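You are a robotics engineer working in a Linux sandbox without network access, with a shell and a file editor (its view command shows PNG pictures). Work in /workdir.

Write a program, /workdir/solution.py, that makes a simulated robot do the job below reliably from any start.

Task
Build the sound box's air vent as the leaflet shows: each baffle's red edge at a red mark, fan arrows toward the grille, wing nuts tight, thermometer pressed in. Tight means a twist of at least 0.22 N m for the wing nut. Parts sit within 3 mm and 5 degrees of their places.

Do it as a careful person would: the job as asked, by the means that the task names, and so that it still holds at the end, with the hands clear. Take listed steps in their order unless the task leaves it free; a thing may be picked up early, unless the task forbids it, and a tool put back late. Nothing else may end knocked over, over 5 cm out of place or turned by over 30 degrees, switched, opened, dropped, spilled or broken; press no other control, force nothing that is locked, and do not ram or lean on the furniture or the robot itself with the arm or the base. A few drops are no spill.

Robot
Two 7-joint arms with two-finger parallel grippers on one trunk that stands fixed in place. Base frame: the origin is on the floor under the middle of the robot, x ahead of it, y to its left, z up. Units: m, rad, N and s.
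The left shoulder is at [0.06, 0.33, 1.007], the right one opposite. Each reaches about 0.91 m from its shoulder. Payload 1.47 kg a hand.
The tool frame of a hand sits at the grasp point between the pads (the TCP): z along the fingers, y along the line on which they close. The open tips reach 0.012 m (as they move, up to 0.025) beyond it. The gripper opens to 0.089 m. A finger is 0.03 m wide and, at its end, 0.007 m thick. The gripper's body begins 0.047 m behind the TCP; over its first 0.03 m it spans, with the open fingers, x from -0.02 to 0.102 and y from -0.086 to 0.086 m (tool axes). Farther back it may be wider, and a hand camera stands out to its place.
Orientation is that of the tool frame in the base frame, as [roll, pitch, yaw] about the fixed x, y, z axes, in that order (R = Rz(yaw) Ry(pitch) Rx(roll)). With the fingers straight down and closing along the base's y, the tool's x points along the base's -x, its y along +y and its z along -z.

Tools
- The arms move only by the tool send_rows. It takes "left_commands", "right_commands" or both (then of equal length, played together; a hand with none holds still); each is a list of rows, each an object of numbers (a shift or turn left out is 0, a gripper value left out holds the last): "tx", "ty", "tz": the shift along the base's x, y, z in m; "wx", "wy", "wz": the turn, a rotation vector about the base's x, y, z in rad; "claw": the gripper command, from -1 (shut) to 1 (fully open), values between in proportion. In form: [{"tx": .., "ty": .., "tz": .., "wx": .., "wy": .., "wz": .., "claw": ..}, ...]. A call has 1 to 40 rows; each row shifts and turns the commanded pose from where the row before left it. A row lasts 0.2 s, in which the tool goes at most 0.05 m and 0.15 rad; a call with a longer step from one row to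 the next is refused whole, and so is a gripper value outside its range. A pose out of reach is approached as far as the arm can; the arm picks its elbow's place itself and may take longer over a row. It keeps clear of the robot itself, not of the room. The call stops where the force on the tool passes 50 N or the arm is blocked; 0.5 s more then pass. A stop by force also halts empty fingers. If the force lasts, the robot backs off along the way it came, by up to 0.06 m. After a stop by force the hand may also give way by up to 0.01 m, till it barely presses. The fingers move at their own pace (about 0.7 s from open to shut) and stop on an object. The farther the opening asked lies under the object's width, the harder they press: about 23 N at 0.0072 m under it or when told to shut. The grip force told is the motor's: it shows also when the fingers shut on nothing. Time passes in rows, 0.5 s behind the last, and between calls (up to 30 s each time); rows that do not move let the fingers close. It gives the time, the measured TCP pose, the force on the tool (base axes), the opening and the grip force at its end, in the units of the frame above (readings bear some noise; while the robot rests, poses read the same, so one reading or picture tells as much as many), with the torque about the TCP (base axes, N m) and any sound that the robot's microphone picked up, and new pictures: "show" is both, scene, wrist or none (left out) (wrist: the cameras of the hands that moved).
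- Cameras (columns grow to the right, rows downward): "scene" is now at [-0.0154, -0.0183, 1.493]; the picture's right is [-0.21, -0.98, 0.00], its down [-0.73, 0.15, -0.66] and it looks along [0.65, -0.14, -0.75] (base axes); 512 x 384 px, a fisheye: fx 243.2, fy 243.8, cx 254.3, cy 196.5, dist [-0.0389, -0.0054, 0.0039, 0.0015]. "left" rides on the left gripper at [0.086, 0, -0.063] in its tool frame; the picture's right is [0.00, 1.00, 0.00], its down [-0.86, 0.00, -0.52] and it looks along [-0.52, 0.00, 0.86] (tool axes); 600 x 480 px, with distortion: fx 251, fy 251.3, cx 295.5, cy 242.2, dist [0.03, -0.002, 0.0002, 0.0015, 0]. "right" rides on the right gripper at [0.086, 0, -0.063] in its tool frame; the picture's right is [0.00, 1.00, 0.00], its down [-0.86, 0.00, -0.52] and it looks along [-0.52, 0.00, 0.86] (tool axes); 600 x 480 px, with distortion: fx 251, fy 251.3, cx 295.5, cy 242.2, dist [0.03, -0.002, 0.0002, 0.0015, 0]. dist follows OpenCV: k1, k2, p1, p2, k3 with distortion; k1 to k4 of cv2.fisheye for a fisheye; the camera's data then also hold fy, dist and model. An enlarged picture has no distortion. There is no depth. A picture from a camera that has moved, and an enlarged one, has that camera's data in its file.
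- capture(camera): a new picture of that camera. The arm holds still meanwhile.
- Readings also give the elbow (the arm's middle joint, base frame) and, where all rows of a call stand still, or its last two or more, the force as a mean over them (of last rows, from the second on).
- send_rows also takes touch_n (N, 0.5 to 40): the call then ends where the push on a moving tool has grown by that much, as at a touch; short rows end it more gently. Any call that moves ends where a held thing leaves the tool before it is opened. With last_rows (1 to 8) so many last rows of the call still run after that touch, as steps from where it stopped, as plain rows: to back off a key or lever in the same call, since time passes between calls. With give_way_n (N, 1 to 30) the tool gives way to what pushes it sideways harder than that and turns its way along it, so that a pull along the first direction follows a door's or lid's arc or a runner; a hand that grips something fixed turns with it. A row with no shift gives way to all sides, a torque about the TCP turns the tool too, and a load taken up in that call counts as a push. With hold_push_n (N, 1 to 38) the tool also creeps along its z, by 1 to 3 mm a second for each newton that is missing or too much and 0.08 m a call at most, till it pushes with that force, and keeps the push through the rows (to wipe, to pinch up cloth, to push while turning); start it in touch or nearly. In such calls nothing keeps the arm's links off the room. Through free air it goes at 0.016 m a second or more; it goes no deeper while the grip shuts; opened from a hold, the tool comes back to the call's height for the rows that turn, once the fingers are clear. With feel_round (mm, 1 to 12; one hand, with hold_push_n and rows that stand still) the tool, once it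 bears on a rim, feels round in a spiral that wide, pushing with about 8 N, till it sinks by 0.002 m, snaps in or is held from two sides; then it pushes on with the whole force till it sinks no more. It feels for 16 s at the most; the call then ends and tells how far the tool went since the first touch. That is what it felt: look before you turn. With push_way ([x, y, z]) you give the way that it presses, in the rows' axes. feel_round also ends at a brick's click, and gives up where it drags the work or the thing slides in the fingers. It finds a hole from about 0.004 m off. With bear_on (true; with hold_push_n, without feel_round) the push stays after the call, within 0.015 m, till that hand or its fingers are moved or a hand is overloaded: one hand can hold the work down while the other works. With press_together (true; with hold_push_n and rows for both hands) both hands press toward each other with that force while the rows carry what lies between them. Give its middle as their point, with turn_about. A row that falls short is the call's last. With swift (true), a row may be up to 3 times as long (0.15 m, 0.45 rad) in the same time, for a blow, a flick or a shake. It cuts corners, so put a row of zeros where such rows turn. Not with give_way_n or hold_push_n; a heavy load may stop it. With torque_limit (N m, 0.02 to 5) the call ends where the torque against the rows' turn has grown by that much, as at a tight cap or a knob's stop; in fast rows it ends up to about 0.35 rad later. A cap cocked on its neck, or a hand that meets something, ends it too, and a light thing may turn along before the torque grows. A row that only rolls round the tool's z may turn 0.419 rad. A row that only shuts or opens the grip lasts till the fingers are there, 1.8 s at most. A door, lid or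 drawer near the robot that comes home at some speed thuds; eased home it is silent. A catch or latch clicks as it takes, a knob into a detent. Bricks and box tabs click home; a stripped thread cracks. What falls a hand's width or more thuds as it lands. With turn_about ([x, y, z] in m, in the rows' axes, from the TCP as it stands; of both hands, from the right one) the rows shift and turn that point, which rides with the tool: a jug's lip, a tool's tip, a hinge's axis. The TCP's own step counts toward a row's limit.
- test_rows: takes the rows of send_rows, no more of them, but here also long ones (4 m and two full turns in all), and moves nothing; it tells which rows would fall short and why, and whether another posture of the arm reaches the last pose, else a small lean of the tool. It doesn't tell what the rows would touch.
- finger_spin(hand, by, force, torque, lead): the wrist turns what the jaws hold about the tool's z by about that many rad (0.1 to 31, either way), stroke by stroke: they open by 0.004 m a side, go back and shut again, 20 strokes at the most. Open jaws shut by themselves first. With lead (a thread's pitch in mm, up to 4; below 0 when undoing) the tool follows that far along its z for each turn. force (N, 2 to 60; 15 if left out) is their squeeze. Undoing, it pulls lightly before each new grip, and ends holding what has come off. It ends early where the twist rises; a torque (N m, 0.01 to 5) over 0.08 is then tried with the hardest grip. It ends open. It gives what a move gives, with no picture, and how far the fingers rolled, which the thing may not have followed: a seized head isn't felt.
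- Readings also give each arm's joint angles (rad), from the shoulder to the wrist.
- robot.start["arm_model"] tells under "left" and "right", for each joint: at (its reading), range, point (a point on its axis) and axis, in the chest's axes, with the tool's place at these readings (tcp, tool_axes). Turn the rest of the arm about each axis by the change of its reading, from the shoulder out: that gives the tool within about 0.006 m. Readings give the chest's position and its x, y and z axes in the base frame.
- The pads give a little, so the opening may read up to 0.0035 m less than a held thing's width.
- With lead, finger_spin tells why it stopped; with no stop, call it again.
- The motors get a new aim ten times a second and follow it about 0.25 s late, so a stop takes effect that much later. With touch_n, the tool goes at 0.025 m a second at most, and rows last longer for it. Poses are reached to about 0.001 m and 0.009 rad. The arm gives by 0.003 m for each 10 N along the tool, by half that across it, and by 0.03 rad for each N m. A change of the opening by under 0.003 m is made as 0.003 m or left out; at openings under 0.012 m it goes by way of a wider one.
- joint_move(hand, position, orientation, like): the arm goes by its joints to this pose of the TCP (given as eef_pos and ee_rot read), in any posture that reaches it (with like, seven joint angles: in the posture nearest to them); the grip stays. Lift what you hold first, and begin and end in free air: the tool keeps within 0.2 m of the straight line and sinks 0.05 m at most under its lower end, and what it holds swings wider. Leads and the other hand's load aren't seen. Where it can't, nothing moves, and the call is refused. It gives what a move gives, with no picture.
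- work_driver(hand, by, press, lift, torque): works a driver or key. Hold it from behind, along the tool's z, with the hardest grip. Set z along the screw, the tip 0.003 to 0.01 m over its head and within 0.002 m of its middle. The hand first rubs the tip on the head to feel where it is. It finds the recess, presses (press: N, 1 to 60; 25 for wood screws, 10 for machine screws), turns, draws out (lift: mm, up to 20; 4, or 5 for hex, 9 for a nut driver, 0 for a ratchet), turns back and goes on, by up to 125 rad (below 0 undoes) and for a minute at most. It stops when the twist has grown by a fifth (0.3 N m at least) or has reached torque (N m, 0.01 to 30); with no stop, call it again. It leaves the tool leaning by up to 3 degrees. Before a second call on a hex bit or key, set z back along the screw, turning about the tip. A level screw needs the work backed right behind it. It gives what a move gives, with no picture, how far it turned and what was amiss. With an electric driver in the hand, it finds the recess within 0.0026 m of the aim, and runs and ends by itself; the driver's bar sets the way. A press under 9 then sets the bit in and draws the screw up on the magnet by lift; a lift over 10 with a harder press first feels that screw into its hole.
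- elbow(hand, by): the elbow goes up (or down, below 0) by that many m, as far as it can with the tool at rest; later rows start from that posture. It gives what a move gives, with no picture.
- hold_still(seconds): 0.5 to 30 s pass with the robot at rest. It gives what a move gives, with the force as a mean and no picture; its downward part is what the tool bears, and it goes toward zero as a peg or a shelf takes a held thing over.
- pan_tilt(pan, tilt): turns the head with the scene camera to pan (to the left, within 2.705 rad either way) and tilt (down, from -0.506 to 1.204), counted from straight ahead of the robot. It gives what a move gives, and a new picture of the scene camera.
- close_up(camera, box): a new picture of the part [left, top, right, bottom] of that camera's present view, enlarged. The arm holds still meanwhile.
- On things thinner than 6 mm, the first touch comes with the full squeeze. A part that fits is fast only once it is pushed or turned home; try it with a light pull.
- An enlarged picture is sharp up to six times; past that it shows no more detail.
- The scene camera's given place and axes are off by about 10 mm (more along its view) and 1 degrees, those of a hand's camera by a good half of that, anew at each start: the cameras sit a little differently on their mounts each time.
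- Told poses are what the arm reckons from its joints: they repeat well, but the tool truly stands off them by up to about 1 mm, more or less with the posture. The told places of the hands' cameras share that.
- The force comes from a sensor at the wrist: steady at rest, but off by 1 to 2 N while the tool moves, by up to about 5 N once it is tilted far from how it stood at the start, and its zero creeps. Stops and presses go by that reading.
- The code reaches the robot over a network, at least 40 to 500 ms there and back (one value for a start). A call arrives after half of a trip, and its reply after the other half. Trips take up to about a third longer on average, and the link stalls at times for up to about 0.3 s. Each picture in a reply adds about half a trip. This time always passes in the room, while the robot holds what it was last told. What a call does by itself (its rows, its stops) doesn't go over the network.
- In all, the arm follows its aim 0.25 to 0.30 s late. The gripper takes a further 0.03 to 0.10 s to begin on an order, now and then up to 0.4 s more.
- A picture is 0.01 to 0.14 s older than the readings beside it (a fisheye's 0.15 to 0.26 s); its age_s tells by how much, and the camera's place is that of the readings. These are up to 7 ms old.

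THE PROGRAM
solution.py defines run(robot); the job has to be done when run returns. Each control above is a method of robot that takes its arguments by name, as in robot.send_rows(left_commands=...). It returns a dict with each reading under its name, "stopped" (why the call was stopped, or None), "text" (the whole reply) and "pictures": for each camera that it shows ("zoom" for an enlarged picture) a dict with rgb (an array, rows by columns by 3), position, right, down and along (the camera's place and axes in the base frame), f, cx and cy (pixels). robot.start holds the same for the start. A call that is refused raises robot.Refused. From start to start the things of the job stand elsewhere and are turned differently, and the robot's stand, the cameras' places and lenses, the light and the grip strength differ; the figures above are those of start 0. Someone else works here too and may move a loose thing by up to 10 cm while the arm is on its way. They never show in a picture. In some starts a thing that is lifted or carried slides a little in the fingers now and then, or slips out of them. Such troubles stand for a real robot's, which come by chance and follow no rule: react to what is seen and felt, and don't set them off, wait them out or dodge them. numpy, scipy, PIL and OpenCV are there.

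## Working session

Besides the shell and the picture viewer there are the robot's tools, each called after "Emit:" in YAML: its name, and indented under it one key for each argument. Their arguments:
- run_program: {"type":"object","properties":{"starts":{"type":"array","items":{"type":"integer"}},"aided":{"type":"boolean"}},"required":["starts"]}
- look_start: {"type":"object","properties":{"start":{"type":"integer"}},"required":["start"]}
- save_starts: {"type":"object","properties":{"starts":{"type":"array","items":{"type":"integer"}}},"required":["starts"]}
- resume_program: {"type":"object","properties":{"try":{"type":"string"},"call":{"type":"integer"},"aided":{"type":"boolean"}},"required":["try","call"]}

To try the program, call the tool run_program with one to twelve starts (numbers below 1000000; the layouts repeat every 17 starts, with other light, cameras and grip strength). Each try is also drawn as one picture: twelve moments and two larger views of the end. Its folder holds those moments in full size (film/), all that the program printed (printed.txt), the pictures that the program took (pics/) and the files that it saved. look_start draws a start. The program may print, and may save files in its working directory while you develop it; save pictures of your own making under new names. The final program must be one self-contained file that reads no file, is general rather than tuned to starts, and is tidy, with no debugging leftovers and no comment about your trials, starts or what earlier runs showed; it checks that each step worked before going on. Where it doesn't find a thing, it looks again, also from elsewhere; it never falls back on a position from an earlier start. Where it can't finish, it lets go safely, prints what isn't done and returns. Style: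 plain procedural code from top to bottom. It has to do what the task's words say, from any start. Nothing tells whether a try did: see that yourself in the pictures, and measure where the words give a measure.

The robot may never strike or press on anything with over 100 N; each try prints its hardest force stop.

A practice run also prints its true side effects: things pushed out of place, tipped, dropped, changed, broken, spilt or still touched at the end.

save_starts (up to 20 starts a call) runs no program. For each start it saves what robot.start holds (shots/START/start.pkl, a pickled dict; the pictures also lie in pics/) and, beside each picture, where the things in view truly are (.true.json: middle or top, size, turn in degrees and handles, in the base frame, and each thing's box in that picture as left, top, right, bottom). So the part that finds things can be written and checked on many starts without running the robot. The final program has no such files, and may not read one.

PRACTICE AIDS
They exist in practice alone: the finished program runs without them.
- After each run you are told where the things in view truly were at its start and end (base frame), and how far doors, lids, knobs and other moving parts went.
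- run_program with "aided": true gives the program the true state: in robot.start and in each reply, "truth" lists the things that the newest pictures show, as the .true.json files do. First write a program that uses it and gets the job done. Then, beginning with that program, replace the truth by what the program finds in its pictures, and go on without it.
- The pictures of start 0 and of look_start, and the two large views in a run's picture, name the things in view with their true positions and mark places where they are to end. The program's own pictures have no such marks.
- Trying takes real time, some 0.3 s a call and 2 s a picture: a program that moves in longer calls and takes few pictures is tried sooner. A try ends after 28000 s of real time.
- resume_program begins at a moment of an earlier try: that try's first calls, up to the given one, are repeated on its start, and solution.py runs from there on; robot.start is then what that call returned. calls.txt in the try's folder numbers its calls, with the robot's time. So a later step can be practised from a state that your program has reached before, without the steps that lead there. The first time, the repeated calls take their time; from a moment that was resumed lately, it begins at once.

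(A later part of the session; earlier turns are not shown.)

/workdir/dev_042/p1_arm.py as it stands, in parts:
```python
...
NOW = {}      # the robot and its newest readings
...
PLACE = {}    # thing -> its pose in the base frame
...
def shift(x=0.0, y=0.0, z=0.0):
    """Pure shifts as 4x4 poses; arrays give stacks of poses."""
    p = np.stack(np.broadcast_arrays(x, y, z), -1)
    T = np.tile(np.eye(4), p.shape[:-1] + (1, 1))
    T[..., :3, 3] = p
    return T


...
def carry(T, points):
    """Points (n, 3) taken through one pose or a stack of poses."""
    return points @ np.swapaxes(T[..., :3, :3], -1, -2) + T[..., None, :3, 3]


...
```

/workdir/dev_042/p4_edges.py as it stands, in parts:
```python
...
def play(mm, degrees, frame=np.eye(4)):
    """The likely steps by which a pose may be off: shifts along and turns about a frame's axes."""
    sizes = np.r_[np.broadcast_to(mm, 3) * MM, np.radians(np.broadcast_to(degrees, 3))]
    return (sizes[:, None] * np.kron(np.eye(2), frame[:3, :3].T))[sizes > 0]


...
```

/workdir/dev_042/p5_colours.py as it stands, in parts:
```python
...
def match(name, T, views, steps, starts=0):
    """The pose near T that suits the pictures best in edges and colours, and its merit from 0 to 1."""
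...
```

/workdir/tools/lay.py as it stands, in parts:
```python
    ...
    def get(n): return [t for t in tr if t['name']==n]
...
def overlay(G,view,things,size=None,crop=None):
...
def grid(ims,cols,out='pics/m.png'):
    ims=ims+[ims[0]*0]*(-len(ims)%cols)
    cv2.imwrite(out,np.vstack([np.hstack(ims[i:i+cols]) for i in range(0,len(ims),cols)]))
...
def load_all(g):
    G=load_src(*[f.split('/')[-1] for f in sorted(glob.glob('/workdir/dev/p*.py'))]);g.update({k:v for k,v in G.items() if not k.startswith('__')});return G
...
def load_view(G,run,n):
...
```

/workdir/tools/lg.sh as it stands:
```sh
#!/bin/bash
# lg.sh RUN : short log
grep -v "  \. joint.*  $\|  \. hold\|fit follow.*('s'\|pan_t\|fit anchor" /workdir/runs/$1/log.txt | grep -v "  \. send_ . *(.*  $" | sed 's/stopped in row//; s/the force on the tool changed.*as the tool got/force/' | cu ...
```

```bash
cd /workdir && tools/lg.sh 041_start4 175 | grep -v "  \. " | awk '/dropped lid/{n++} n>=1' | grep -n "" | sed -n '1,48p' | cut -c1-165; grep -n "def fallen_stances" -A22 dev/p5_colours.py; grep -n "def search" -A45 dev/p5_colours.py
```

```text
1:[191 468] RESULT dropped lid [ 0.541 -0.002  0.923]
2:[191 468] TROUBLE injected drop
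3:[206 482] SEARCH lid [206] ['0.48', '0.43', '0.26'] (666.7 -28.0 730.0 | -0.0 0.0 -94.1) ERR(94.7 -31.0 -113.5 yaw -3 tilt 0/15) 8.6s
4:[206 482] SEARCH filter [206] ['0.52', '0.52', '0.52'] (533.1 -270.7 780.0 | -0.0 -0.1 -89.5) ERR(3.1 -0.7 -1.0 yaw 1 tilt 0/0) 4.8s
5:[206 482] SEARCH thermometer [206] ['0.59', '0.59', '0.41'] (814.0 -358.1 751.8 | 72.7 0.0 118.5) ERR(2.3 0.8 -0.1 yaw -0 tilt 73/73) 5.2s
6:[206 482] FOLLOW lid False
7:[206 482] SEARCH lid [206] ['0.48', '0.43', '0.26'] (666.7 -28.0 730.0 | -0.0 0.0 -94.1) ERR(94.7 -31.0 -113.5 yaw -3 tilt 0/15) 2.8s
8:[206 482] SEARCH filter [206] ['0.52', '0.52', '0.52'] (533.1 -270.7 780.0 | -0.0 -0.1 -89.5) ERR(3.1 -0.7 -1.0 yaw 1 tilt 0/0) 2.0s
9:[206 482] SEARCH thermometer [206] ['0.59', '0.59', '0.41'] (814.0 -358.1 751.8 | 72.7 0.0 118.5) ERR(2.3 0.8 -0.1 yaw -0 tilt 73/73) 3.7s
10:[218 530] SEARCH lid [212, 215, 218] ['0.33', '0.20', '0.20'] (548.8 8.9 730.4 | -0.0 -0.1 89.2) ERR(-23.2 5.9 -113.1 yaw 0 tilt 0/15) 8.5s
11:[218 530] SEARCH lid [212, 215, 218] ['0.00', '0.00', '0.00'] (834.5 -128.9 954.2 | -25.6 -28.0 -129.2) ERR(272.4 -131.0 107.3 yaw -38 tilt 37/15) 5.9s
12:[218 530] fit best_find lid [('r', 212), ('r', 215), ('r', 218)] share 0.48 d (-9.0 -1.1 6.6 | -0.6 29.0 -0.0) ERR(-24.3 5.0 -108.5 yaw 0 tilt 29/15)
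13:[233 581] SEARCH lid [226, 230, 233] ['0.29', '0.20', '0.07'] (699.1 -355.2 730.4 | 0.0 -0.1 -90.7) ERR(127.1 -358.2 -113.1 yaw 0 tilt 0/15) 6.7s
14:[233 581] SEARCH lid [226, 230, 233] ['0.00', '0.00', '0.00'] (642.3 244.9 936.8 | -0.3 28.0 28.1) ERR(77.1 245.7 91.4 yaw -61 tilt 28/15) 5.8s
15:[233 581] fit best_find lid [('l', 226), ('l', 230), ('l', 233)] share 0.22 d (1.6 0.9 3.3 | 0.3 -12.2 0.0) ERR(12.6 32.2 -110.6 yaw -0 tilt 12/15)
16:[245 626] SEARCH lid [239, 242, 245] ['0.21', '0.20', '0.19'] (524.3 -82.2 730.1 | -0.0 0.0 -91.4) ERR(-47.7 -85.2 -113.4 yaw -0 tilt 0/15) 9.2s
17:[245 626] SEARCH lid [239, 242, 245] ['0.63', '0.46', '0.38'] (514.3 -21.3 780.5 | -84.4 -0.1 -91.3) ERR(-41.2 -24.7 -77.9 yaw -0 tilt 84/15) 9.6s
18:[245 626] fit best_find lid [('l', 239), ('l', 242), ('l', 245)] share 0.57 d (1.1 6.4 11.8 | -0.3 -11.8 0.1) ERR(-0.1 -52.6 -4.2 yaw -0 tilt 10/15)
19:[258 675] SEARCH lid [252, 255, 258] ['0.26', '0.15', '0.15'] (612.8 2.3 730.1 | -0.0 0.0 -92.3) ERR(40.8 -0.7 -113.4 yaw -1 tilt 0/15) 6.4s
20:[258 675] SEARCH lid [252, 255, 258] ['0.00', '0.00', '0.00'] (727.0 -131.3 954.2 | -25.6 -28.0 -129.2) ERR(165.0 -133.4 107.3 yaw -38 tilt 37/15) 5.5s
21:[258 675] fit best_find lid [('r', 252), ('r', 255), ('r', 258)] share 0.26 d (-0.1 -2.2 0.6 | 12.4 -1.8 1.7) ERR(40.2 -6.5 -113.3 yaw 1 tilt 13/15)
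22:[269 721] SEARCH lid [263, 266, 269] ['0.22', '0.22', '0.20'] (559.8 -638.4 730.2 | 0.0 -0.0 -95.8) ERR(-12.2 -641.4 -113.3 yaw -5 tilt 0/15) 6.8s
23:[269 721] SEARCH lid [263, 266, 269] ['0.30', '0.00', '0.00'] (574.0 -1.3 807.5 | -6.3 -9.5 -91.3) ERR(3.9 -1.6 -36.4 yaw -0 tilt 11/15) 5.6s
24:[269 721] fit best_find lid [('l', 263), ('l', 266), ('l', 269)] share 0.57 d (-0.7 1.5 11.9 | 9.6 2.2 -0.2) ERR(3.8 -2.9 -24.3 yaw -0 tilt 9/15)
25:[282 770] SEARCH lid [276, 279, 282] ['0.15', '0.15', '0.14'] (512.8 645.3 729.6 | -0.0 0.0 88.3) ERR(-59.3 642.3 -113.9 yaw -1 tilt 0/15) 5.1s
26:[282 770] SEARCH lid [276, 279, 282] ['0.00', '0.00', '0.00'] (565.7 352.0 828.9 | -10.0 -23.8 -44.6) ERR(-8.9 355.6 -16.2 yaw 46 tilt 26/15) 5.5s
27:[282 770] STEP 7 put_on_lid () real 1414 cpu 526 MB 276
28:[282 770] PLAN  lid left to duct cost 0.7 grasp (-2.2 0.0 37.7 | 180.0 -5.0 0.0) 0.1s
29:[290 795] fit follow lid [('l', 290)] share 0.44 d (10.8 4.5 -0.4 | -0.5 -0.3 -0.1) ERR(14.5 1.8 -24.7 yaw -0 tilt 8/15)
30:[290 795] FOLLOW lid False
31:[290 795] TROUBLE the lid is not where it was
32:[303 808] FOLLOW lid False
33:[303 808] SEARCH lid [303] ['0.50', '0.48', '0.46'] (666.8 -28.0 730.0 | -0.0 0.0 85.9) ERR(94.8 -31.0 -113.5 yaw -3 tilt 0/15) 3.5s
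34:[303 808] SEARCH filter [303] ['0.53', '0.53', '0.53'] (533.2 -270.8 780.0 | -0.0 -0.1 -89.4) ERR(3.2 -0.8 -1.0 yaw 1 tilt 0/0) 2.2s
35:[303 808] SEARCH thermometer [303] ['0.59', '0.59', '0.41'] (814.0 -358.1 751.8 | 72.7 -0.0 118.5) ERR(2.3 0.9 -0.0 yaw -1 tilt 73/73) 3.6s
36:[303 808] FOLLOW lid False
37:[303 808] SEARCH lid [303] ['0.50', '0.48', '0.43'] (666.8 -28.0 730.0 | -0.0 0.0 85.9) ERR(94.8 -31.0 -113.5 yaw -3 tilt 0/15) 3.0s
38:[303 808] SEARCH filter [303] ['0.53', '0.53', '0.53'] (533.2 -270.8 780.0 | -0.0 -0.1 -89.4) ERR(3.2 -0.8 -1.0 yaw 1 tilt 0/0) 2.2s
39:[303 808] SEARCH thermometer [303] ['0.59', '0.59', '0.41'] (814.0 -358.1 751.8 | 72.7 -0.0 118.5) ERR(2.3 0.9 -0.0 yaw -1 tilt 73/73) 3.5s
40:[315 855] SEARCH lid [309, 312, 315] ['0.29', '0.23', '0.22'] (547.5 -55.5 729.8 | 0.0 -0.0 89.2) ERR(-24.5 -58.5 -113.7 yaw 0 tilt 0/15) 7.8s
41:[315 855] SEARCH lid [309, 312, 315] ['0.00', '0.00', '0.00'] (601.1 172.2 954.2 | -25.6 -28.0 -67.8) ERR(33.1 178.4 107.3 yaw 23 tilt 37/15) 5.1s
42:[315 855] fit best_find lid [('r', 309), ('r', 312), ('r', 315)] share 0.52 d (-9.7 -0.5 -3.3 | -1.3 7.5 0.3) ERR(-32.1 -58.6 -117.1 yaw 1 tilt 8/15)
43:[327 901] SEARCH lid [321, 324, 327] ['0.28', '0.26', '0.22'] (830.0 -263.5 730.0 | 0.0 0.0 -112.2) ERR(258.0 -266.5 -113.5 yaw -21 tilt 0/15) 7.4s
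44:[327 901] SEARCH lid [321, 324, 327] ['0.00', '0.00', '0.00'] (420.5 212.9 954.2 | -25.6 -28.0 -67.8) ERR(-147.5 219.1 107.3 yaw 23 tilt 37/15) 4.8s
45:[327 901] fit best_find lid [('r', 321), ('r', 324), ('r', 327)] share 0.28 d (-0.2 0.6 -1.2 | 3.4 -1.0 -0.5) ERR(-11.8 5.1 -114.7 yaw -0 tilt 4/15)
46:[341 951] SEARCH lid [334, 338, 341] ['0.20', '0.20', '0.16'] (688.6 -359.4 730.4 | 0.0 0.1 89.3) ERR(116.6 -362.4 -113.1 yaw 0 tilt 0/15) 5.6s
47:[341 951] SEARCH lid [334, 338, 341] ['0.00', '0.00', '0.00'] (522.2 226.7 954.2 | -25.6 -28.0 -67.8) ERR(-45.8 232.8 107.3 yaw 23 tilt 37/15) 5.2s
48:[354 982] SEARCH lid [348, 351, 354] ['0.24', '0.23', '0.21'] (578.0 -75.8 730.1 | -0.0 0.0 89.2) ERR(5.9 -78.8 -113.4 yaw 0 tilt 0/15) 8.2s
215:def fallen_stances(name):
216-    """Ways in which a thing may lie after a fall: flat or anyhow, on the table or on something else."""
217-    chance = np.random.default_rng(0)
218-    poses = np.tile(turn("y", 90.0 if kind(name) in PLATES else 180.0 * (name != "lid")), (6000, 1, 1))
219-    poses[1000:, :3, :3] = Rotation.from_quat(chance.normal([0, 0, 0, 12 * (name == "lid")], size=(5000, 4))).as_matrix()
220-    lowest = carry(poses, shape(name)["hull"])[..., 2].min(1)
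221-    return shift(z=TABLE - lowest + np.maximum(chance.uniform(-0.06, 0.115, 6000), 0)) @ poses
222-
223-
179:def search(name, views, stances, tilt=0.0, tries=9):
180-    """The poses at which pictures may show a thing, each with its merit, the best first."""
181-    patches, radius = shape(name)["patches"], shape(name)["radius"]
182-    maps = [unclaimed_colours(name, view) for view in views]
183-    poses = np.concatenate([guesses(patches, view, layers, stances) for view, layers in zip(views, maps)])
184-    few = np.concatenate([np.random.default_rng(0).permutation(patches[patches[:, 7] == colour])[:24]
185-                          for colour in np.unique(patches[:, 7])])
186-    for some, keep in ((few, 4000), (patches, 1500)):
187-        scores = np.concatenate([joint_score(some, batch, views, maps) for batch in np.array_split(poses, 16)])
188-        poses = best_by_place(poses, scores, 2 * radius, keep // 4)[:keep]
189-    size, found = np.clip(0.1 * radius / MM, 3, 12), []
190-    while len(poses) and len(found) < tries:
191-        T = colour_fit(patches, poses[0], views, maps, play((size, size, tilt / 2), (tilt, tilt, 6 + tilt / 2)))
192-        found.append(match(name, T, views, play((size, size, 1.5 + tilt / 2), (0.4 + tilt / 2, 0.4 + tilt / 2, 9)) * 0.7))
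193-        if sum(apart(found[-1][0], other, 0.0) < radius for other, _ in found) > 0.4 * tries:
194-            poses = poses[np.linalg.norm((poses - poses[0])[:, :3, 3], axis=1) > radius]
195-        else:
196-            poses = poses[np.linalg.norm(carry(poses - poses[0], radius * np.eye(3)), axis=2).max(1) > 0.3 * radius]
197-    return sorted(found, key=lambda item: -item[1]) or [(np.eye(4), 0.0)]
198-
199-
200-def stances_of(name):
201-    """The ways in which a thing rests on the table or in its holder, apart from place and heading."""
202-    if kind(name) in PLATES:
203-        poses = [shift(z=(PLATES[kind(name)][1] + 3) * MM)]
204-    elif kind(name) == "wing nut":
205-        poses = combine(shift(z=[0.06, 0.0, 0.022, 0.114]), shift(z=[0.0, 8.5 * MM]) @ turn("x", [0.0, 112.0]))
206-    elif name == "thermometer":
207-        poses = shift(z=np.array([21.6, 21, 6, 76, 127]) * MM) @ turn("x", [72.7, 91, 180, 0, 0])
208-    elif name == "leaflet":
209-        poses = [shift(z=0.1365) @ turn("x", 60.0)]
210-    else:
211-        poses = [np.eye(4)]
212-    return shift(z=TABLE) @ np.array(poses)
213-
214-
215-def fallen_stances(name):
216-    """Ways in which a thing may lie after a fall: flat or anyhow, on the table or on something else."""
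217-    chance = np.random.default_rng(0)
218-    poses = np.tile(turn("y", 90.0 if kind(name) in PLATES else 180.0 * (name != "lid")), (6000, 1, 1))
219-    poses[1000:, :3, :3] = Rotation.from_quat(chance.normal([0, 0, 0, 12 * (name == "lid")], size=(5000, 4))).as_matrix()
220-    lowest = carry(poses, shape(name)["hull"])[..., 2].min(1)
221-    return shift(z=TABLE - lowest + np.maximum(chance.uniform(-0.06, 0.115, 6000), 0)) @ poses
222-
223-
```

```bash
cd /workdir && sed -n 1,150p dev/p4_edges.py; cat tools/look.py; grep -l "dropped lid" runs/04[01]_*/log.txt; ls runs/041_start4/views | head -100 | tr '\n' ' '
```

```text
# ---------------------------------------------------------------- fitting a shape to the edges in pictures

def behind(boxes, T, points, origin, margin):
    """Which points are hidden from an origin by boxes that stand at T."""
    points, origin = ((points - T[:3, 3]) @ T[:3, :3]).T[:, None], (origin - T[:3, 3]) @ T[:3, :3]
    low, high = ((ends.T[..., None] - points) / (origin[:, None, None] - points + 1e-9)
                 for ends in (boxes[:, 0] - margin, boxes[:, 1] + margin))
    enter, leave = np.minimum(low, high).max(0), np.maximum(low, high).min(0)
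    return ((enter < leave) & (leave > 0) & (enter < 1)).any(0)


def finger_boxes(width):
    half, tip = width / 2 / MM, fingertip(width) / MM
    boxes = np.array([[[-15, half, tip - 38], [15, half + 7, tip]], [[-9, half, tip - 38], [9, half + 13, tip - 9]],
                      [[-17, half + 1, -60], [17, half + 28, tip - 34]], [[-30, 0, -110], [30, half + 45, -42]]])
    return np.sort(np.r_[boxes, boxes * [1, -1, 1]], axis=1) * MM


def behind_arms(view, points, margin):
    origin, hidden = eye(view)[:3, 3], np.zeros(len(points), bool)
    for hand, (pose, width, q) in view["arms"].items():
        hidden |= behind(finger_boxes(width), pose, points, origin, margin)
        if hand != view["camera"]:
            _, centres, radii = forward(hand, q)
            palm, sizes = hand_balls(width)
            centres = np.r_[centres[0], carry(pose, palm[sizes > 0.018])] - origin
            along = np.clip(unit(points - origin) @ centres.T, 0, np.linalg.norm(points - origin, axis=1)[:, None])
            squared = np.sum(centres ** 2, 1) + along ** 2 - 2 * along * (unit(points - origin) @ centres.T)
            hidden |= np.any(squared < (np.r_[radii, sizes[sizes > 0.018]] + margin) ** 2, 1)
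    return hidden


def in_sight(name, T, view, points):
    """Which of a thing's points lie in the picture with nothing known in front of them."""
    origin, points = eye(view)[:3, 3], carry(T, points)
    spots = project(view, points)
    seen = np.all((spots > 4) & (spots < np.array(view["rgb"].shape[1::-1]) - 5), 1)
    for other, place in dict(PLACE, **{name: T}).items():
        seen[seen] = ~behind(shape(other)["screens"], place, points[seen], origin, -0.3 * MM)
    seen[seen] = ~behind_arms(view, points[seen], 0.6 * MM)
    return seen


def outline(name, T, view):
    """The points of a thing's edges that a picture should show, and the edges' normals in the picture."""
    origin = carry(inverse(T), eye(view)[None, :3, 3])[0]
    edges = shape(name)["edges"]
    a, b = (np.sum((origin - edges[:, :3]) * edges[:, k:k + 3], 1) for k in (6, 9))
    sharp = np.linalg.norm(edges[:, 6:9], axis=1) > 0.9
    lines = [edges[(a * b < 0) | (sharp & (a > 0)), :6]]
    for (low, high, radius), side in itertools.product(shape(name)["rods"], (1, -1)):
        if np.hypot(*origin[:2]) > 1.2 * radius:
            angle = np.arctan2(origin[1], origin[0]) + side * np.arccos(radius / np.hypot(*origin[:2]))
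            lines.append([[radius * np.cos(angle), radius * np.sin(angle), z, 0, 0, 1] for z in spread(low, high, min(2.5 * MM, (high - low) / 6))])
    lines = np.concatenate(lines)
    lines = lines[in_sight(name, T, view, lines[:, :3])]
    run = unit(project(view, carry(T, lines[:, :3] + 0.1 * MM * lines[:, 3:])) - project(view, carry(T, lines[:, :3])))
    return lines[:, :3], run[:, ::-1] * [1, -1]


def across(view, T, points, normals):
    """Where edge points fall in the picture, counted along the edges' normals."""
    return np.sum(project(view, carry(T, points)) * normals, -1)


def tolerance(view, T, points):
    """By how many pixels a true edge may miss its place in the shape."""
    return np.hypot(0.5, 0.25 * MM * view["f"] / np.maximum(carry(inverse(eye(view)) @ T, points)[:, 2], 0.02))


def edge_strength(view, T, points, normals, reach):
    """How clearly the picture shows an edge of the right direction, pixel by pixel to both sides of each point."""
    if "slopes" not in view:
        smooth = cv2.GaussianBlur(np.log(view["rgb"].astype(np.float32) + 20.0), (0, 0), 1.0)
        smooth -= 0.5 * smooth.mean(2, keepdims=True)
        view["slopes"] = [cv2.Sobel(smooth, -1, k, 1 - k, scale=0.125) for k in (1, 0)]
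    run = normals[:, None, ::-1] * [1, -1]
    line = project(view, carry(T, points))[:, None] + np.arange(-reach, reach + 1)[:, None] * normals[:, None]
    dx, dy = (np.mean([cv2.remap(slope, (line + k * run).astype(np.float32), None, cv2.INTER_LINEAR)
                       for k in (-2, 0, 2)], 0) for slope in view["slopes"])
    nx, ny = normals.T[:, :, None, None]
    return np.maximum(np.linalg.norm(dx * nx + dy * ny, axis=2) - 1.5 * np.linalg.norm(dx * ny - dy * nx, axis=2), 0)


def peaks_of(strength):
    """The worth (0 to 1) of each peak of edge strength, and its offset from the middle to a part of a pixel."""
    before, here, after = strength[:, :-2], strength[:, 1:-1], strength[:, 2:]
    worth = ((here > before) & (here >= after)) * here ** 2 / (here ** 2 + 0.008 ** 2 + 0.01 * here)
    part = 0.5 * (after - before) / np.maximum(2 * here - before - after, 1e-9)
    return worth, np.arange(here.shape[1]) - here.shape[1] // 2 + np.clip(part, -0.5, 0.5)


def matches(name, T, view, slack):
    """Edge points, their normals, where the nearest clear edges lie, their worth and their tolerance."""
    points, normals = outline(name, T, view)
    if not len(points):
        return points, normals, np.zeros(0), np.zeros(0), np.zeros(0)
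    sigma = tolerance(view, T, points)
    worth, offset = peaks_of(edge_strength(view, T, points, normals, int(2.5 * slack * sigma.max()) + 2))
    best = np.arange(len(points)), np.argmax(worth * np.exp(-0.5 * (offset / (slack * sigma[:, None])) ** 2), 1)
    return points, normals, across(view, T, points, normals) + offset[best], worth[best], sigma


def play(mm, degrees, frame=np.eye(4)):
    """The likely steps by which a pose may be off: shifts along and turns about a frame's axes."""
    sizes = np.r_[np.broadcast_to(mm, 3) * MM, np.radians(np.broadcast_to(degrees, 3))]
    return (sizes[:, None] * np.kron(np.eye(2), frame[:3, :3].T))[sizes > 0]


def snap(name, T, views, steps):
    """The mix of steps with which most of a thing's edges fall on edges of the pictures."""
    lines = []
    for view in views:
        points, normals = outline(name, T, view)
        if len(points):
            rate = (across(view, nudge(T, 0.01 * steps), points, normals) - across(view, T, points, normals)) / 0.01
            scale = np.linalg.norm(rate, axis=0).mean()
            worth, _ = peaks_of(edge_strength(view, T, points, normals, int(min(4 * scale + 6, 200))))
            lines.append((rate, scale, tolerance(view, T, points).mean(), worth))
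    chance = np.random.default_rng(0)
    best = np.zeros((1, len(steps)))
    for scatter in (1.3, 0.5, 0.25, 0.12, 0.06, 0.03):
        mixes = np.r_[best, best[np.arange(1500) % len(best)] + scatter * chance.normal(size=(1500, len(steps)))]
        score = -0.5 * np.sum(mixes ** 2, 1)
        for rate, scale, sigma, worth in lines:
            width = max(sigma, 0.15 * scatter * scale)
            wide = np.max([np.roll(worth, k, 1) * np.exp(-0.5 * (k / width) ** 2)
                           for k in range(-int(2 * width + 1), int(2 * width + 2))], 0)
            wide[:, [0, -1]] = 0
            index = np.clip(mixes @ rate + worth.shape[1] / 2, 0, worth.shape[1] - 1).astype(int)
            score += wide[np.arange(len(wide)), index].sum(1)
        best = mixes[np.argsort(-score)[:int(4 + 30 * scatter)]]
    return best[0]


def fit(name, T, views, steps):
    """The pose near T at which a thing's edges fit the pictures, and the share of them that do."""
    mix, share = snap(name, T, views, steps), 0.0
    for slack in (3.0, 2.0, 1.5, 1.2):
        pose = nudge(T, mix @ steps)
        normal, pull, hits = np.eye(len(steps)), -mix, []
        for view in views:
            points, normals, found, worth, sigma = matches(name, pose, view, slack)
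            here = across(view, pose, points, normals)
            rate = (across(view, nudge(T, mix @ steps + 0.01 * steps), points, normals) - here) / (0.01 * sigma)
            miss = (found - here) / sigma
            weight = 0.3 * worth / (1 + (miss / slack) ** 2) ** 2
            normal, pull = normal + (rate * weight) @ rate.T, pull + rate @ (weight * miss)
            hits += list((worth > 0.25) & (np.abs(miss) < 2.0))
        mix = mix + np.linalg.solve(normal, pull)
"""look.py run name n1,n2,n3 [crop]: redo the search of look_for, draw the best"""
import sys,time;sys.path.insert(0,'tools')
from lay import *
G=load_all(globals());run,name=sys.argv[1:3]
V=[load_view(G,run,int(n)) for n in sys.argv[3].split(',')];t=time.time()
print([(t['name'],t['centre'],t['yaw'],t['tilt']) for t in NOW.get('truth') or [] if kind(name) in t['name'] and 'holder' not in t['name']])
f=search(name,V,stances_of(name));print(['%.2f'%m for _,m in f],time.time()-t)
g=search(name,V,fallen_stances(name),12.0,15);print(['%.2f'%m for _,m in g],time.time()-t)
T,m=max(f+g,key=lambda i:i[1]);print(np.round(T,3))
grid([overlay(G,v,[(name,T)],500) for v in V]+[overlay(G,v,[(name,T)],500,float(sys.argv[4])) for v in V if len(sys.argv)>4],3)
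runs/040_start0/log.txt
runs/040_start1/log.txt
runs/040_start11/log.txt
runs/040_start14/log.txt
runs/040_start2/log.txt
runs/040_start4/log.txt
runs/040_start7/log.txt
runs/040_start9/log.txt
runs/041_start0/log.txt
runs/041_start2/log.txt
runs/041_start26/log.txt
runs/041_start4/log.txt
runs/041_start7/log.txt
011.pkl 015.pkl 018.pkl 021.pkl 024.pkl 030.pkl 033.pkl 036.pkl 039.pkl 052.pkl 058.pkl 061.pkl 064.pkl 070.pkl 074.pkl 077.pkl 083.pkl 106.pkl 112.pkl 115.pkl 118.pkl 125.pkl 134.pkl 164.pkl 165.pkl 166.pkl 167.pkl 172.pkl 183.pkl 206.pkl 212.pkl 215.pkl 218.pkl 226.pkl 230.pkl 233.pkl 239.pkl 242.pkl 245.pkl 252.pkl 255.pkl 258.pkl 263.pkl 266.pkl 269.pkl 276.pkl 279.pkl 282.pkl 290.pkl 303.pkl 309.pkl 312.pkl 315.pkl 321.pkl 324.pkl 327.pkl 334.pkl 338.pkl 341.pkl 348.pkl 351.pkl 354.pkl 359.pkl 362.pkl 365.pkl 372.pkl 375.pkl 378.pkl 383.pkl 386.pkl 389.pkl 396.pkl 399.pkl 402.pkl 409.pkl 412.pkl 415.pkl 422.pkl 425.pkl 428.pkl 433.pkl 436.pkl 439.pkl 445.pkl 448.pkl 451.pkl 456.pkl 459.pkl 462.pkl 468.pkl 471.pkl 474.pkl 479.pkl 482.pkl 485.pkl 491.pkl 494.pkl 497.pkl 502.pkl 505.pkl 
```

```bash
cd /workdir && grep -n "^def match(" -A22 dev/p5_colours.py; grep -n "^def unclaimed_colours" -A20 dev/p5_colours.py; grep -n "^def guesses" -A26 dev/p5_colours.py; for r in $(grep -l "dropped lid" runs/04[01]_*/log.txt); do echo $r $(grep -A400 "dropped lid" $r | grep "SEARCH lid \[[0-9]*, " | head -1 | cut -c1-150) $(grep -c "step () OK" $r); done
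```

```text
130:def match(name, T, views, steps, starts=0):
131-    """The pose near T that suits the pictures best in edges and colours, and its merit from 0 to 1."""
132-    best, least = (T, 0.0), 0.6 * (list(COLOURS).index("steel") in shape(name)["patches"][:, 7])
133-    mixes = np.r_[np.zeros((1, len(steps))), np.random.default_rng(0).normal(size=(starts, len(steps)))]
134-    for pose, sizes in zip(nudge(T, mixes @ steps), itertools.cycle([(0.7, 0.5, 0.3, 0.15), (0.3, 0.2)])):
135-        for size in sizes:
136-            pose, share = fit(name, pose, views, size * steps)
137-        merit = share * max([least] + [colour_share(name, pose, view) for view in views])
138-        if merit > best[1] + 0.02:
139-            best = pose, merit
140-        if merit > 0.85:
141-            break
142-    return best
143-
144-
145-def joint_score(patches, poses, views, maps):
146-    return sum(colour_score(patches, poses, view, layers)[0] for view, layers in zip(views, maps))
147-
148-
149-def colour_fit(patches, T, views, maps, steps):
150-    chance = np.random.default_rng(0)
151-    for scatter in np.geomspace(1.0, 0.15, 2 * len(steps) - 1):
152-        poses = np.r_[T[None], nudge(T, scatter * chance.normal(size=(120, len(steps))) @ steps)]
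79:def unclaimed_colours(name, view):
80-    """The colour maps, made undecided beside the table and where other known things account for them."""
81-    if "on table" not in view:
82-        rows, columns = view["rgb"].shape[:2]
83-        spots = np.stack(np.meshgrid(spread(0, columns, 6), spread(0, rows, 6)), 2)
84-        points = on_level(view, spots.reshape(-1, 2), TABLE)
85-        free = ((inside_table(points) > 5 * MM) & ~behind_arms(view, points, 5 * MM)).reshape(spots.shape[:2])
86-        maps = np.maximum(colour_maps(view), (100 - colour_map(view, "table")) // 4)
87-        view["on table"] = np.where(cv2.resize(free.astype(np.uint8), (columns, rows)), maps, np.uint8(40))
88-    maps = view["on table"].copy()
89-    for other, T in PLACE.items():
90-        hull = carry(T, shape(other)["hull"])
91-        hull = hull[carry(inverse(eye(view)), hull)[:, 2] > 0.02]
92-        if other != name and len(hull):
93-            mask = hull_mask(view, hull, 12 if other == "leaflet" else 4)
94-            for colour, layer in enumerate(maps.reshape(len(maps), -1)):
95-                own = other in ("leaflet", "filter", "grille", "fan") or colour in shape(other)["patches"][:, 7]
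96-                layer[mask] = np.clip(layer[mask], 35, 45 if own else 100)
97-    return maps
98-
99-
157:def guesses(patches, view, maps, stances):
158-    """Poses, in the given stances at any heading, that put some patch on a pixel of its colour."""
159-    chance, poses = np.random.default_rng(0), [np.zeros((0, 4, 4))]
160-    for colour in np.unique(patches[:, 7]):
161-        spots = np.argwhere(cv2.erode(maps[int(colour)], np.ones((2, 2))) > 60)[:, ::-1]
162-        spots = spots[inside_table(on_level(view, spots, stances[0, 2, 3] + patches[:, 2].mean())) > -0.03]
163-        if len(spots):
164-            T = turn("z", chance.uniform(0, 360, 20000)) @ chance.choice(stances, 20000)
165-            points = carry(T, chance.choice(patches[patches[:, 7] == colour, :3], 20000)[:, None])[:, 0]
166-            T[:, :3, 3] += on_level(view, chance.choice(spots, 20000), points[:, 2]) - points
167-            poses.append(T[inside_table(T[:, :3, 3]) > 0])
168-    return np.concatenate(poses)
169-
170-
171-def best_by_place(poses, scores, size, each):
172-    """Poses in the order of their scores, but only so many out of each square of the table."""
173-    poses = poses[np.argsort(-scores)]
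174-    cell = np.floor(poses[:, :2, 3] / size) @ [1000, 1]
175-    keep = [np.flatnonzero(cell == k)[:each] for k in np.unique(cell)]
176-    return poses[np.sort(np.concatenate(keep))] if keep else poses
177-
178-
179-def search(name, views, stances, tilt=0.0, tries=9):
180-    """The poses at which pictures may show a thing, each with its merit, the best first."""
181-    patches, radius = shape(name)["patches"], shape(name)["radius"]
182-    maps = [unclaimed_colours(name, view) for view in views]
183-    poses = np.concatenate([guesses(patches, view, layers, stances) for view, layers in zip(views, maps)])
runs/040_start0/log.txt 0
runs/040_start1/log.txt 0
runs/040_start11/log.txt [708 1928] SEARCH lid [702, 705, 708] ['0.34', '0.34', '0.33'] (460.1 -53.9 731.0 | -0.1 -0.1 114.0) ERR(6.1 -0.9 1.5 yaw -0 tilt 0/180) 20.0s 0
runs/040_start14/log.txt [465 1118] SEARCH lid [459, 462, 465] ['0.89', '0.81', '0.81'] (525.5 -30.2 729.5 | -0.0 -0.0 -101.2) ERR(-0.5 -0.1 0.0 yaw -0 tilt 0/0) 19.8s 0
runs/040_start2/log.txt [649 1654] SEARCH lid [642, 645, 649] ['1.00', '0.90', '0.90'] (519.8 -10.0 729.8 | -0.0 -0.1 74.8) ERR(-0.3 -0.0 0.3 yaw -0 tilt 0/0) 15.6s 0
runs/040_start4/log.txt [714 1919] SEARCH lid [708, 711, 714] ['0.37', '0.34', '0.32'] (545.9 -18.2 727.1 | -0.2 -0.2 88.5) ERR(41.9 -19.3 -45.4 yaw 0 tilt 0/68) 5.4s 2
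runs/040_start7/log.txt 0
runs/040_start9/log.txt [2089 5149] SEARCH lid [2083, 2086, 2089] ['0.99', '0.99', '0.90'] (548.5 9.6 730.2 | -0.2 -0.1 91.6) ERR(-0.6 0.6 0.7 yaw -0 tilt 0/0) 8.7s 2
runs/041_start0/log.txt [226 506] SEARCH lid [220, 223, 226] ['0.32', '0.31', '0.31'] (509.2 -121.2 730.6 | -0.1 0.0 92.5) ERR(2.1 -15.2 1.1 yaw -0 tilt 0/180) 14.1s 0
runs/041_start2/log.txt [209 466] SEARCH lid [202, 205, 209] ['1.00', '1.00', '0.91'] (525.0 -19.0 730.0 | 0.0 -0.1 77.1) ERR(-0.0 -0.0 0.5 yaw 0 tilt 0/0) 7.7s 1
runs/041_start26/log.txt [245 529] SEARCH lid [239, 242, 245] ['0.98', '0.98', '0.90'] (554.9 6.5 730.1 | -0.4 -0.1 90.7) ERR(0.8 0.5 0.6 yaw -0 tilt 0/0) 8.2s 1
runs/041_start4/log.txt [218 530] SEARCH lid [212, 215, 218] ['0.33', '0.20', '0.20'] (548.8 8.9 730.4 | -0.0 -0.1 89.2) ERR(-23.2 5.9 -113.1 yaw 0 tilt 0/15) 8.5s 0
runs/041_start7/log.txt [205 518] SEARCH lid [199, 202, 205] ['0.90', '0.90', '0.90'] (484.0 -121.5 729.7 | 0.1 -0.0 70.7) ERR(-0.0 0.5 0.2 yaw -0 tilt 0/0) 10.2s 1
```

```bash
cd /workdir && cat > /tmp/t1.py <<'EOF'
import sys,time;sys.path.insert(0,'tools')
from lay import *
G=load_all(globals())
ims=[]
for run,ns in (('041_start4',(212,215,218)),('041_start4',(309,312,315)),('041_start4',(263,266,269)),('040_start4',(708,711,714))):
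    V=[load_view(G,run,n) for n in ns];t=time.time()
    print([(t['name'],t['centre'],t['yaw'],t['tilt']) for t in NOW.get('truth') or [] if 'duct' in t['name']])
    PLACE.pop('lid',None)
    T,m=match('lid',PLACE['duct']@shift(z=0.105),V,play((20,25,10),(12,3,6),PLACE['duct']),40)
    print(m,time.time()-t,np.round(carry(T,np.array([[0,0,.0165]])),4),np.degrees(np.arccos(T[2,2])))
    ims+=[overlay(G,v,[('lid',T)],400) for v in V]
grid(ims,3)
EOF
OMP_NUM_THREADS=1 python /tmp/t1.py; for s in 0 1 7; do grep -A12 "dropped lid" runs/040_start$s/log.txt | grep -v "  \. " | cut -c1-170 | head -5; done
```

```text
[('plywood duct', [0.599, 0.008, 0.79], -93.0, 0), ('duct lid', [0.572, 0.003, 0.86], -91.0, 15)]
0.8340322467161335 38.65367412567139 [[0.5713 0.0034 0.8602]] 15.354999990991454
[('plywood duct', [0.599, 0.008, 0.79], -93.0, 0), ('duct lid', [0.572, 0.003, 0.86], -91.0, 15)]
0.9498272955417633 3.367036819458008 [[0.5714 0.0031 0.86  ]] 15.314951998106075
[('plywood duct', [0.599, 0.008, 0.79], -93.0, 0), ('duct lid', [0.572, 0.003, 0.86], -91.0, 15)]
0.864024411372053 1.6504881381988525 [[0.5721 0.003  0.8599]] 14.98945163041756
[('plywood duct', [0.599, 0.008, 0.79], -93.0, 0), ('duct lid', [0.504, 0.001, 0.789], -92.0, 68)]
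0.44389397534383396 33.75075626373291 [[0.5974 0.0076 0.8369]] 6.3530273957980805
[394 919] RESULT dropped lid [ 0.639 -0.133  0.932]
[394 919] TROUBLE injected drop
[409 932] fit follow duct [('s', 409)] share 0.24 d (-0.8 -0.2 -0.0 | 0.0 0.0 0.1) ERR(-0.4 0.5 0.0 yaw -0 tilt 0/0)
[409 932] FOLLOW duct False
[1727 4338] RESULT dropped lid [ 0.523 -0.083  0.924]
[1727 4338] TROUBLE injected drop
[1742 4351] fit follow duct [('s', 1742)] share 0.25 d (10.7 -4.9 0.3 | -0.1 -0.0 -0.8) ERR(10.3 -4.1 0.7 yaw -1 tilt 0/0)
[1742 4351] FOLLOW duct False
[575 1613] RESULT dropped lid [ 0.548 -0.121  0.926]
[575 1613] TROUBLE injected drop
[590 1626] fit follow duct [('s', 590)] share 0.27 d (8.8 -4.9 -0.2 | -0.7 -0.1 2.4) ERR(8.7 -3.6 -0.3 yaw 3 tilt 1/0)
[590 1626] FOLLOW duct False
```

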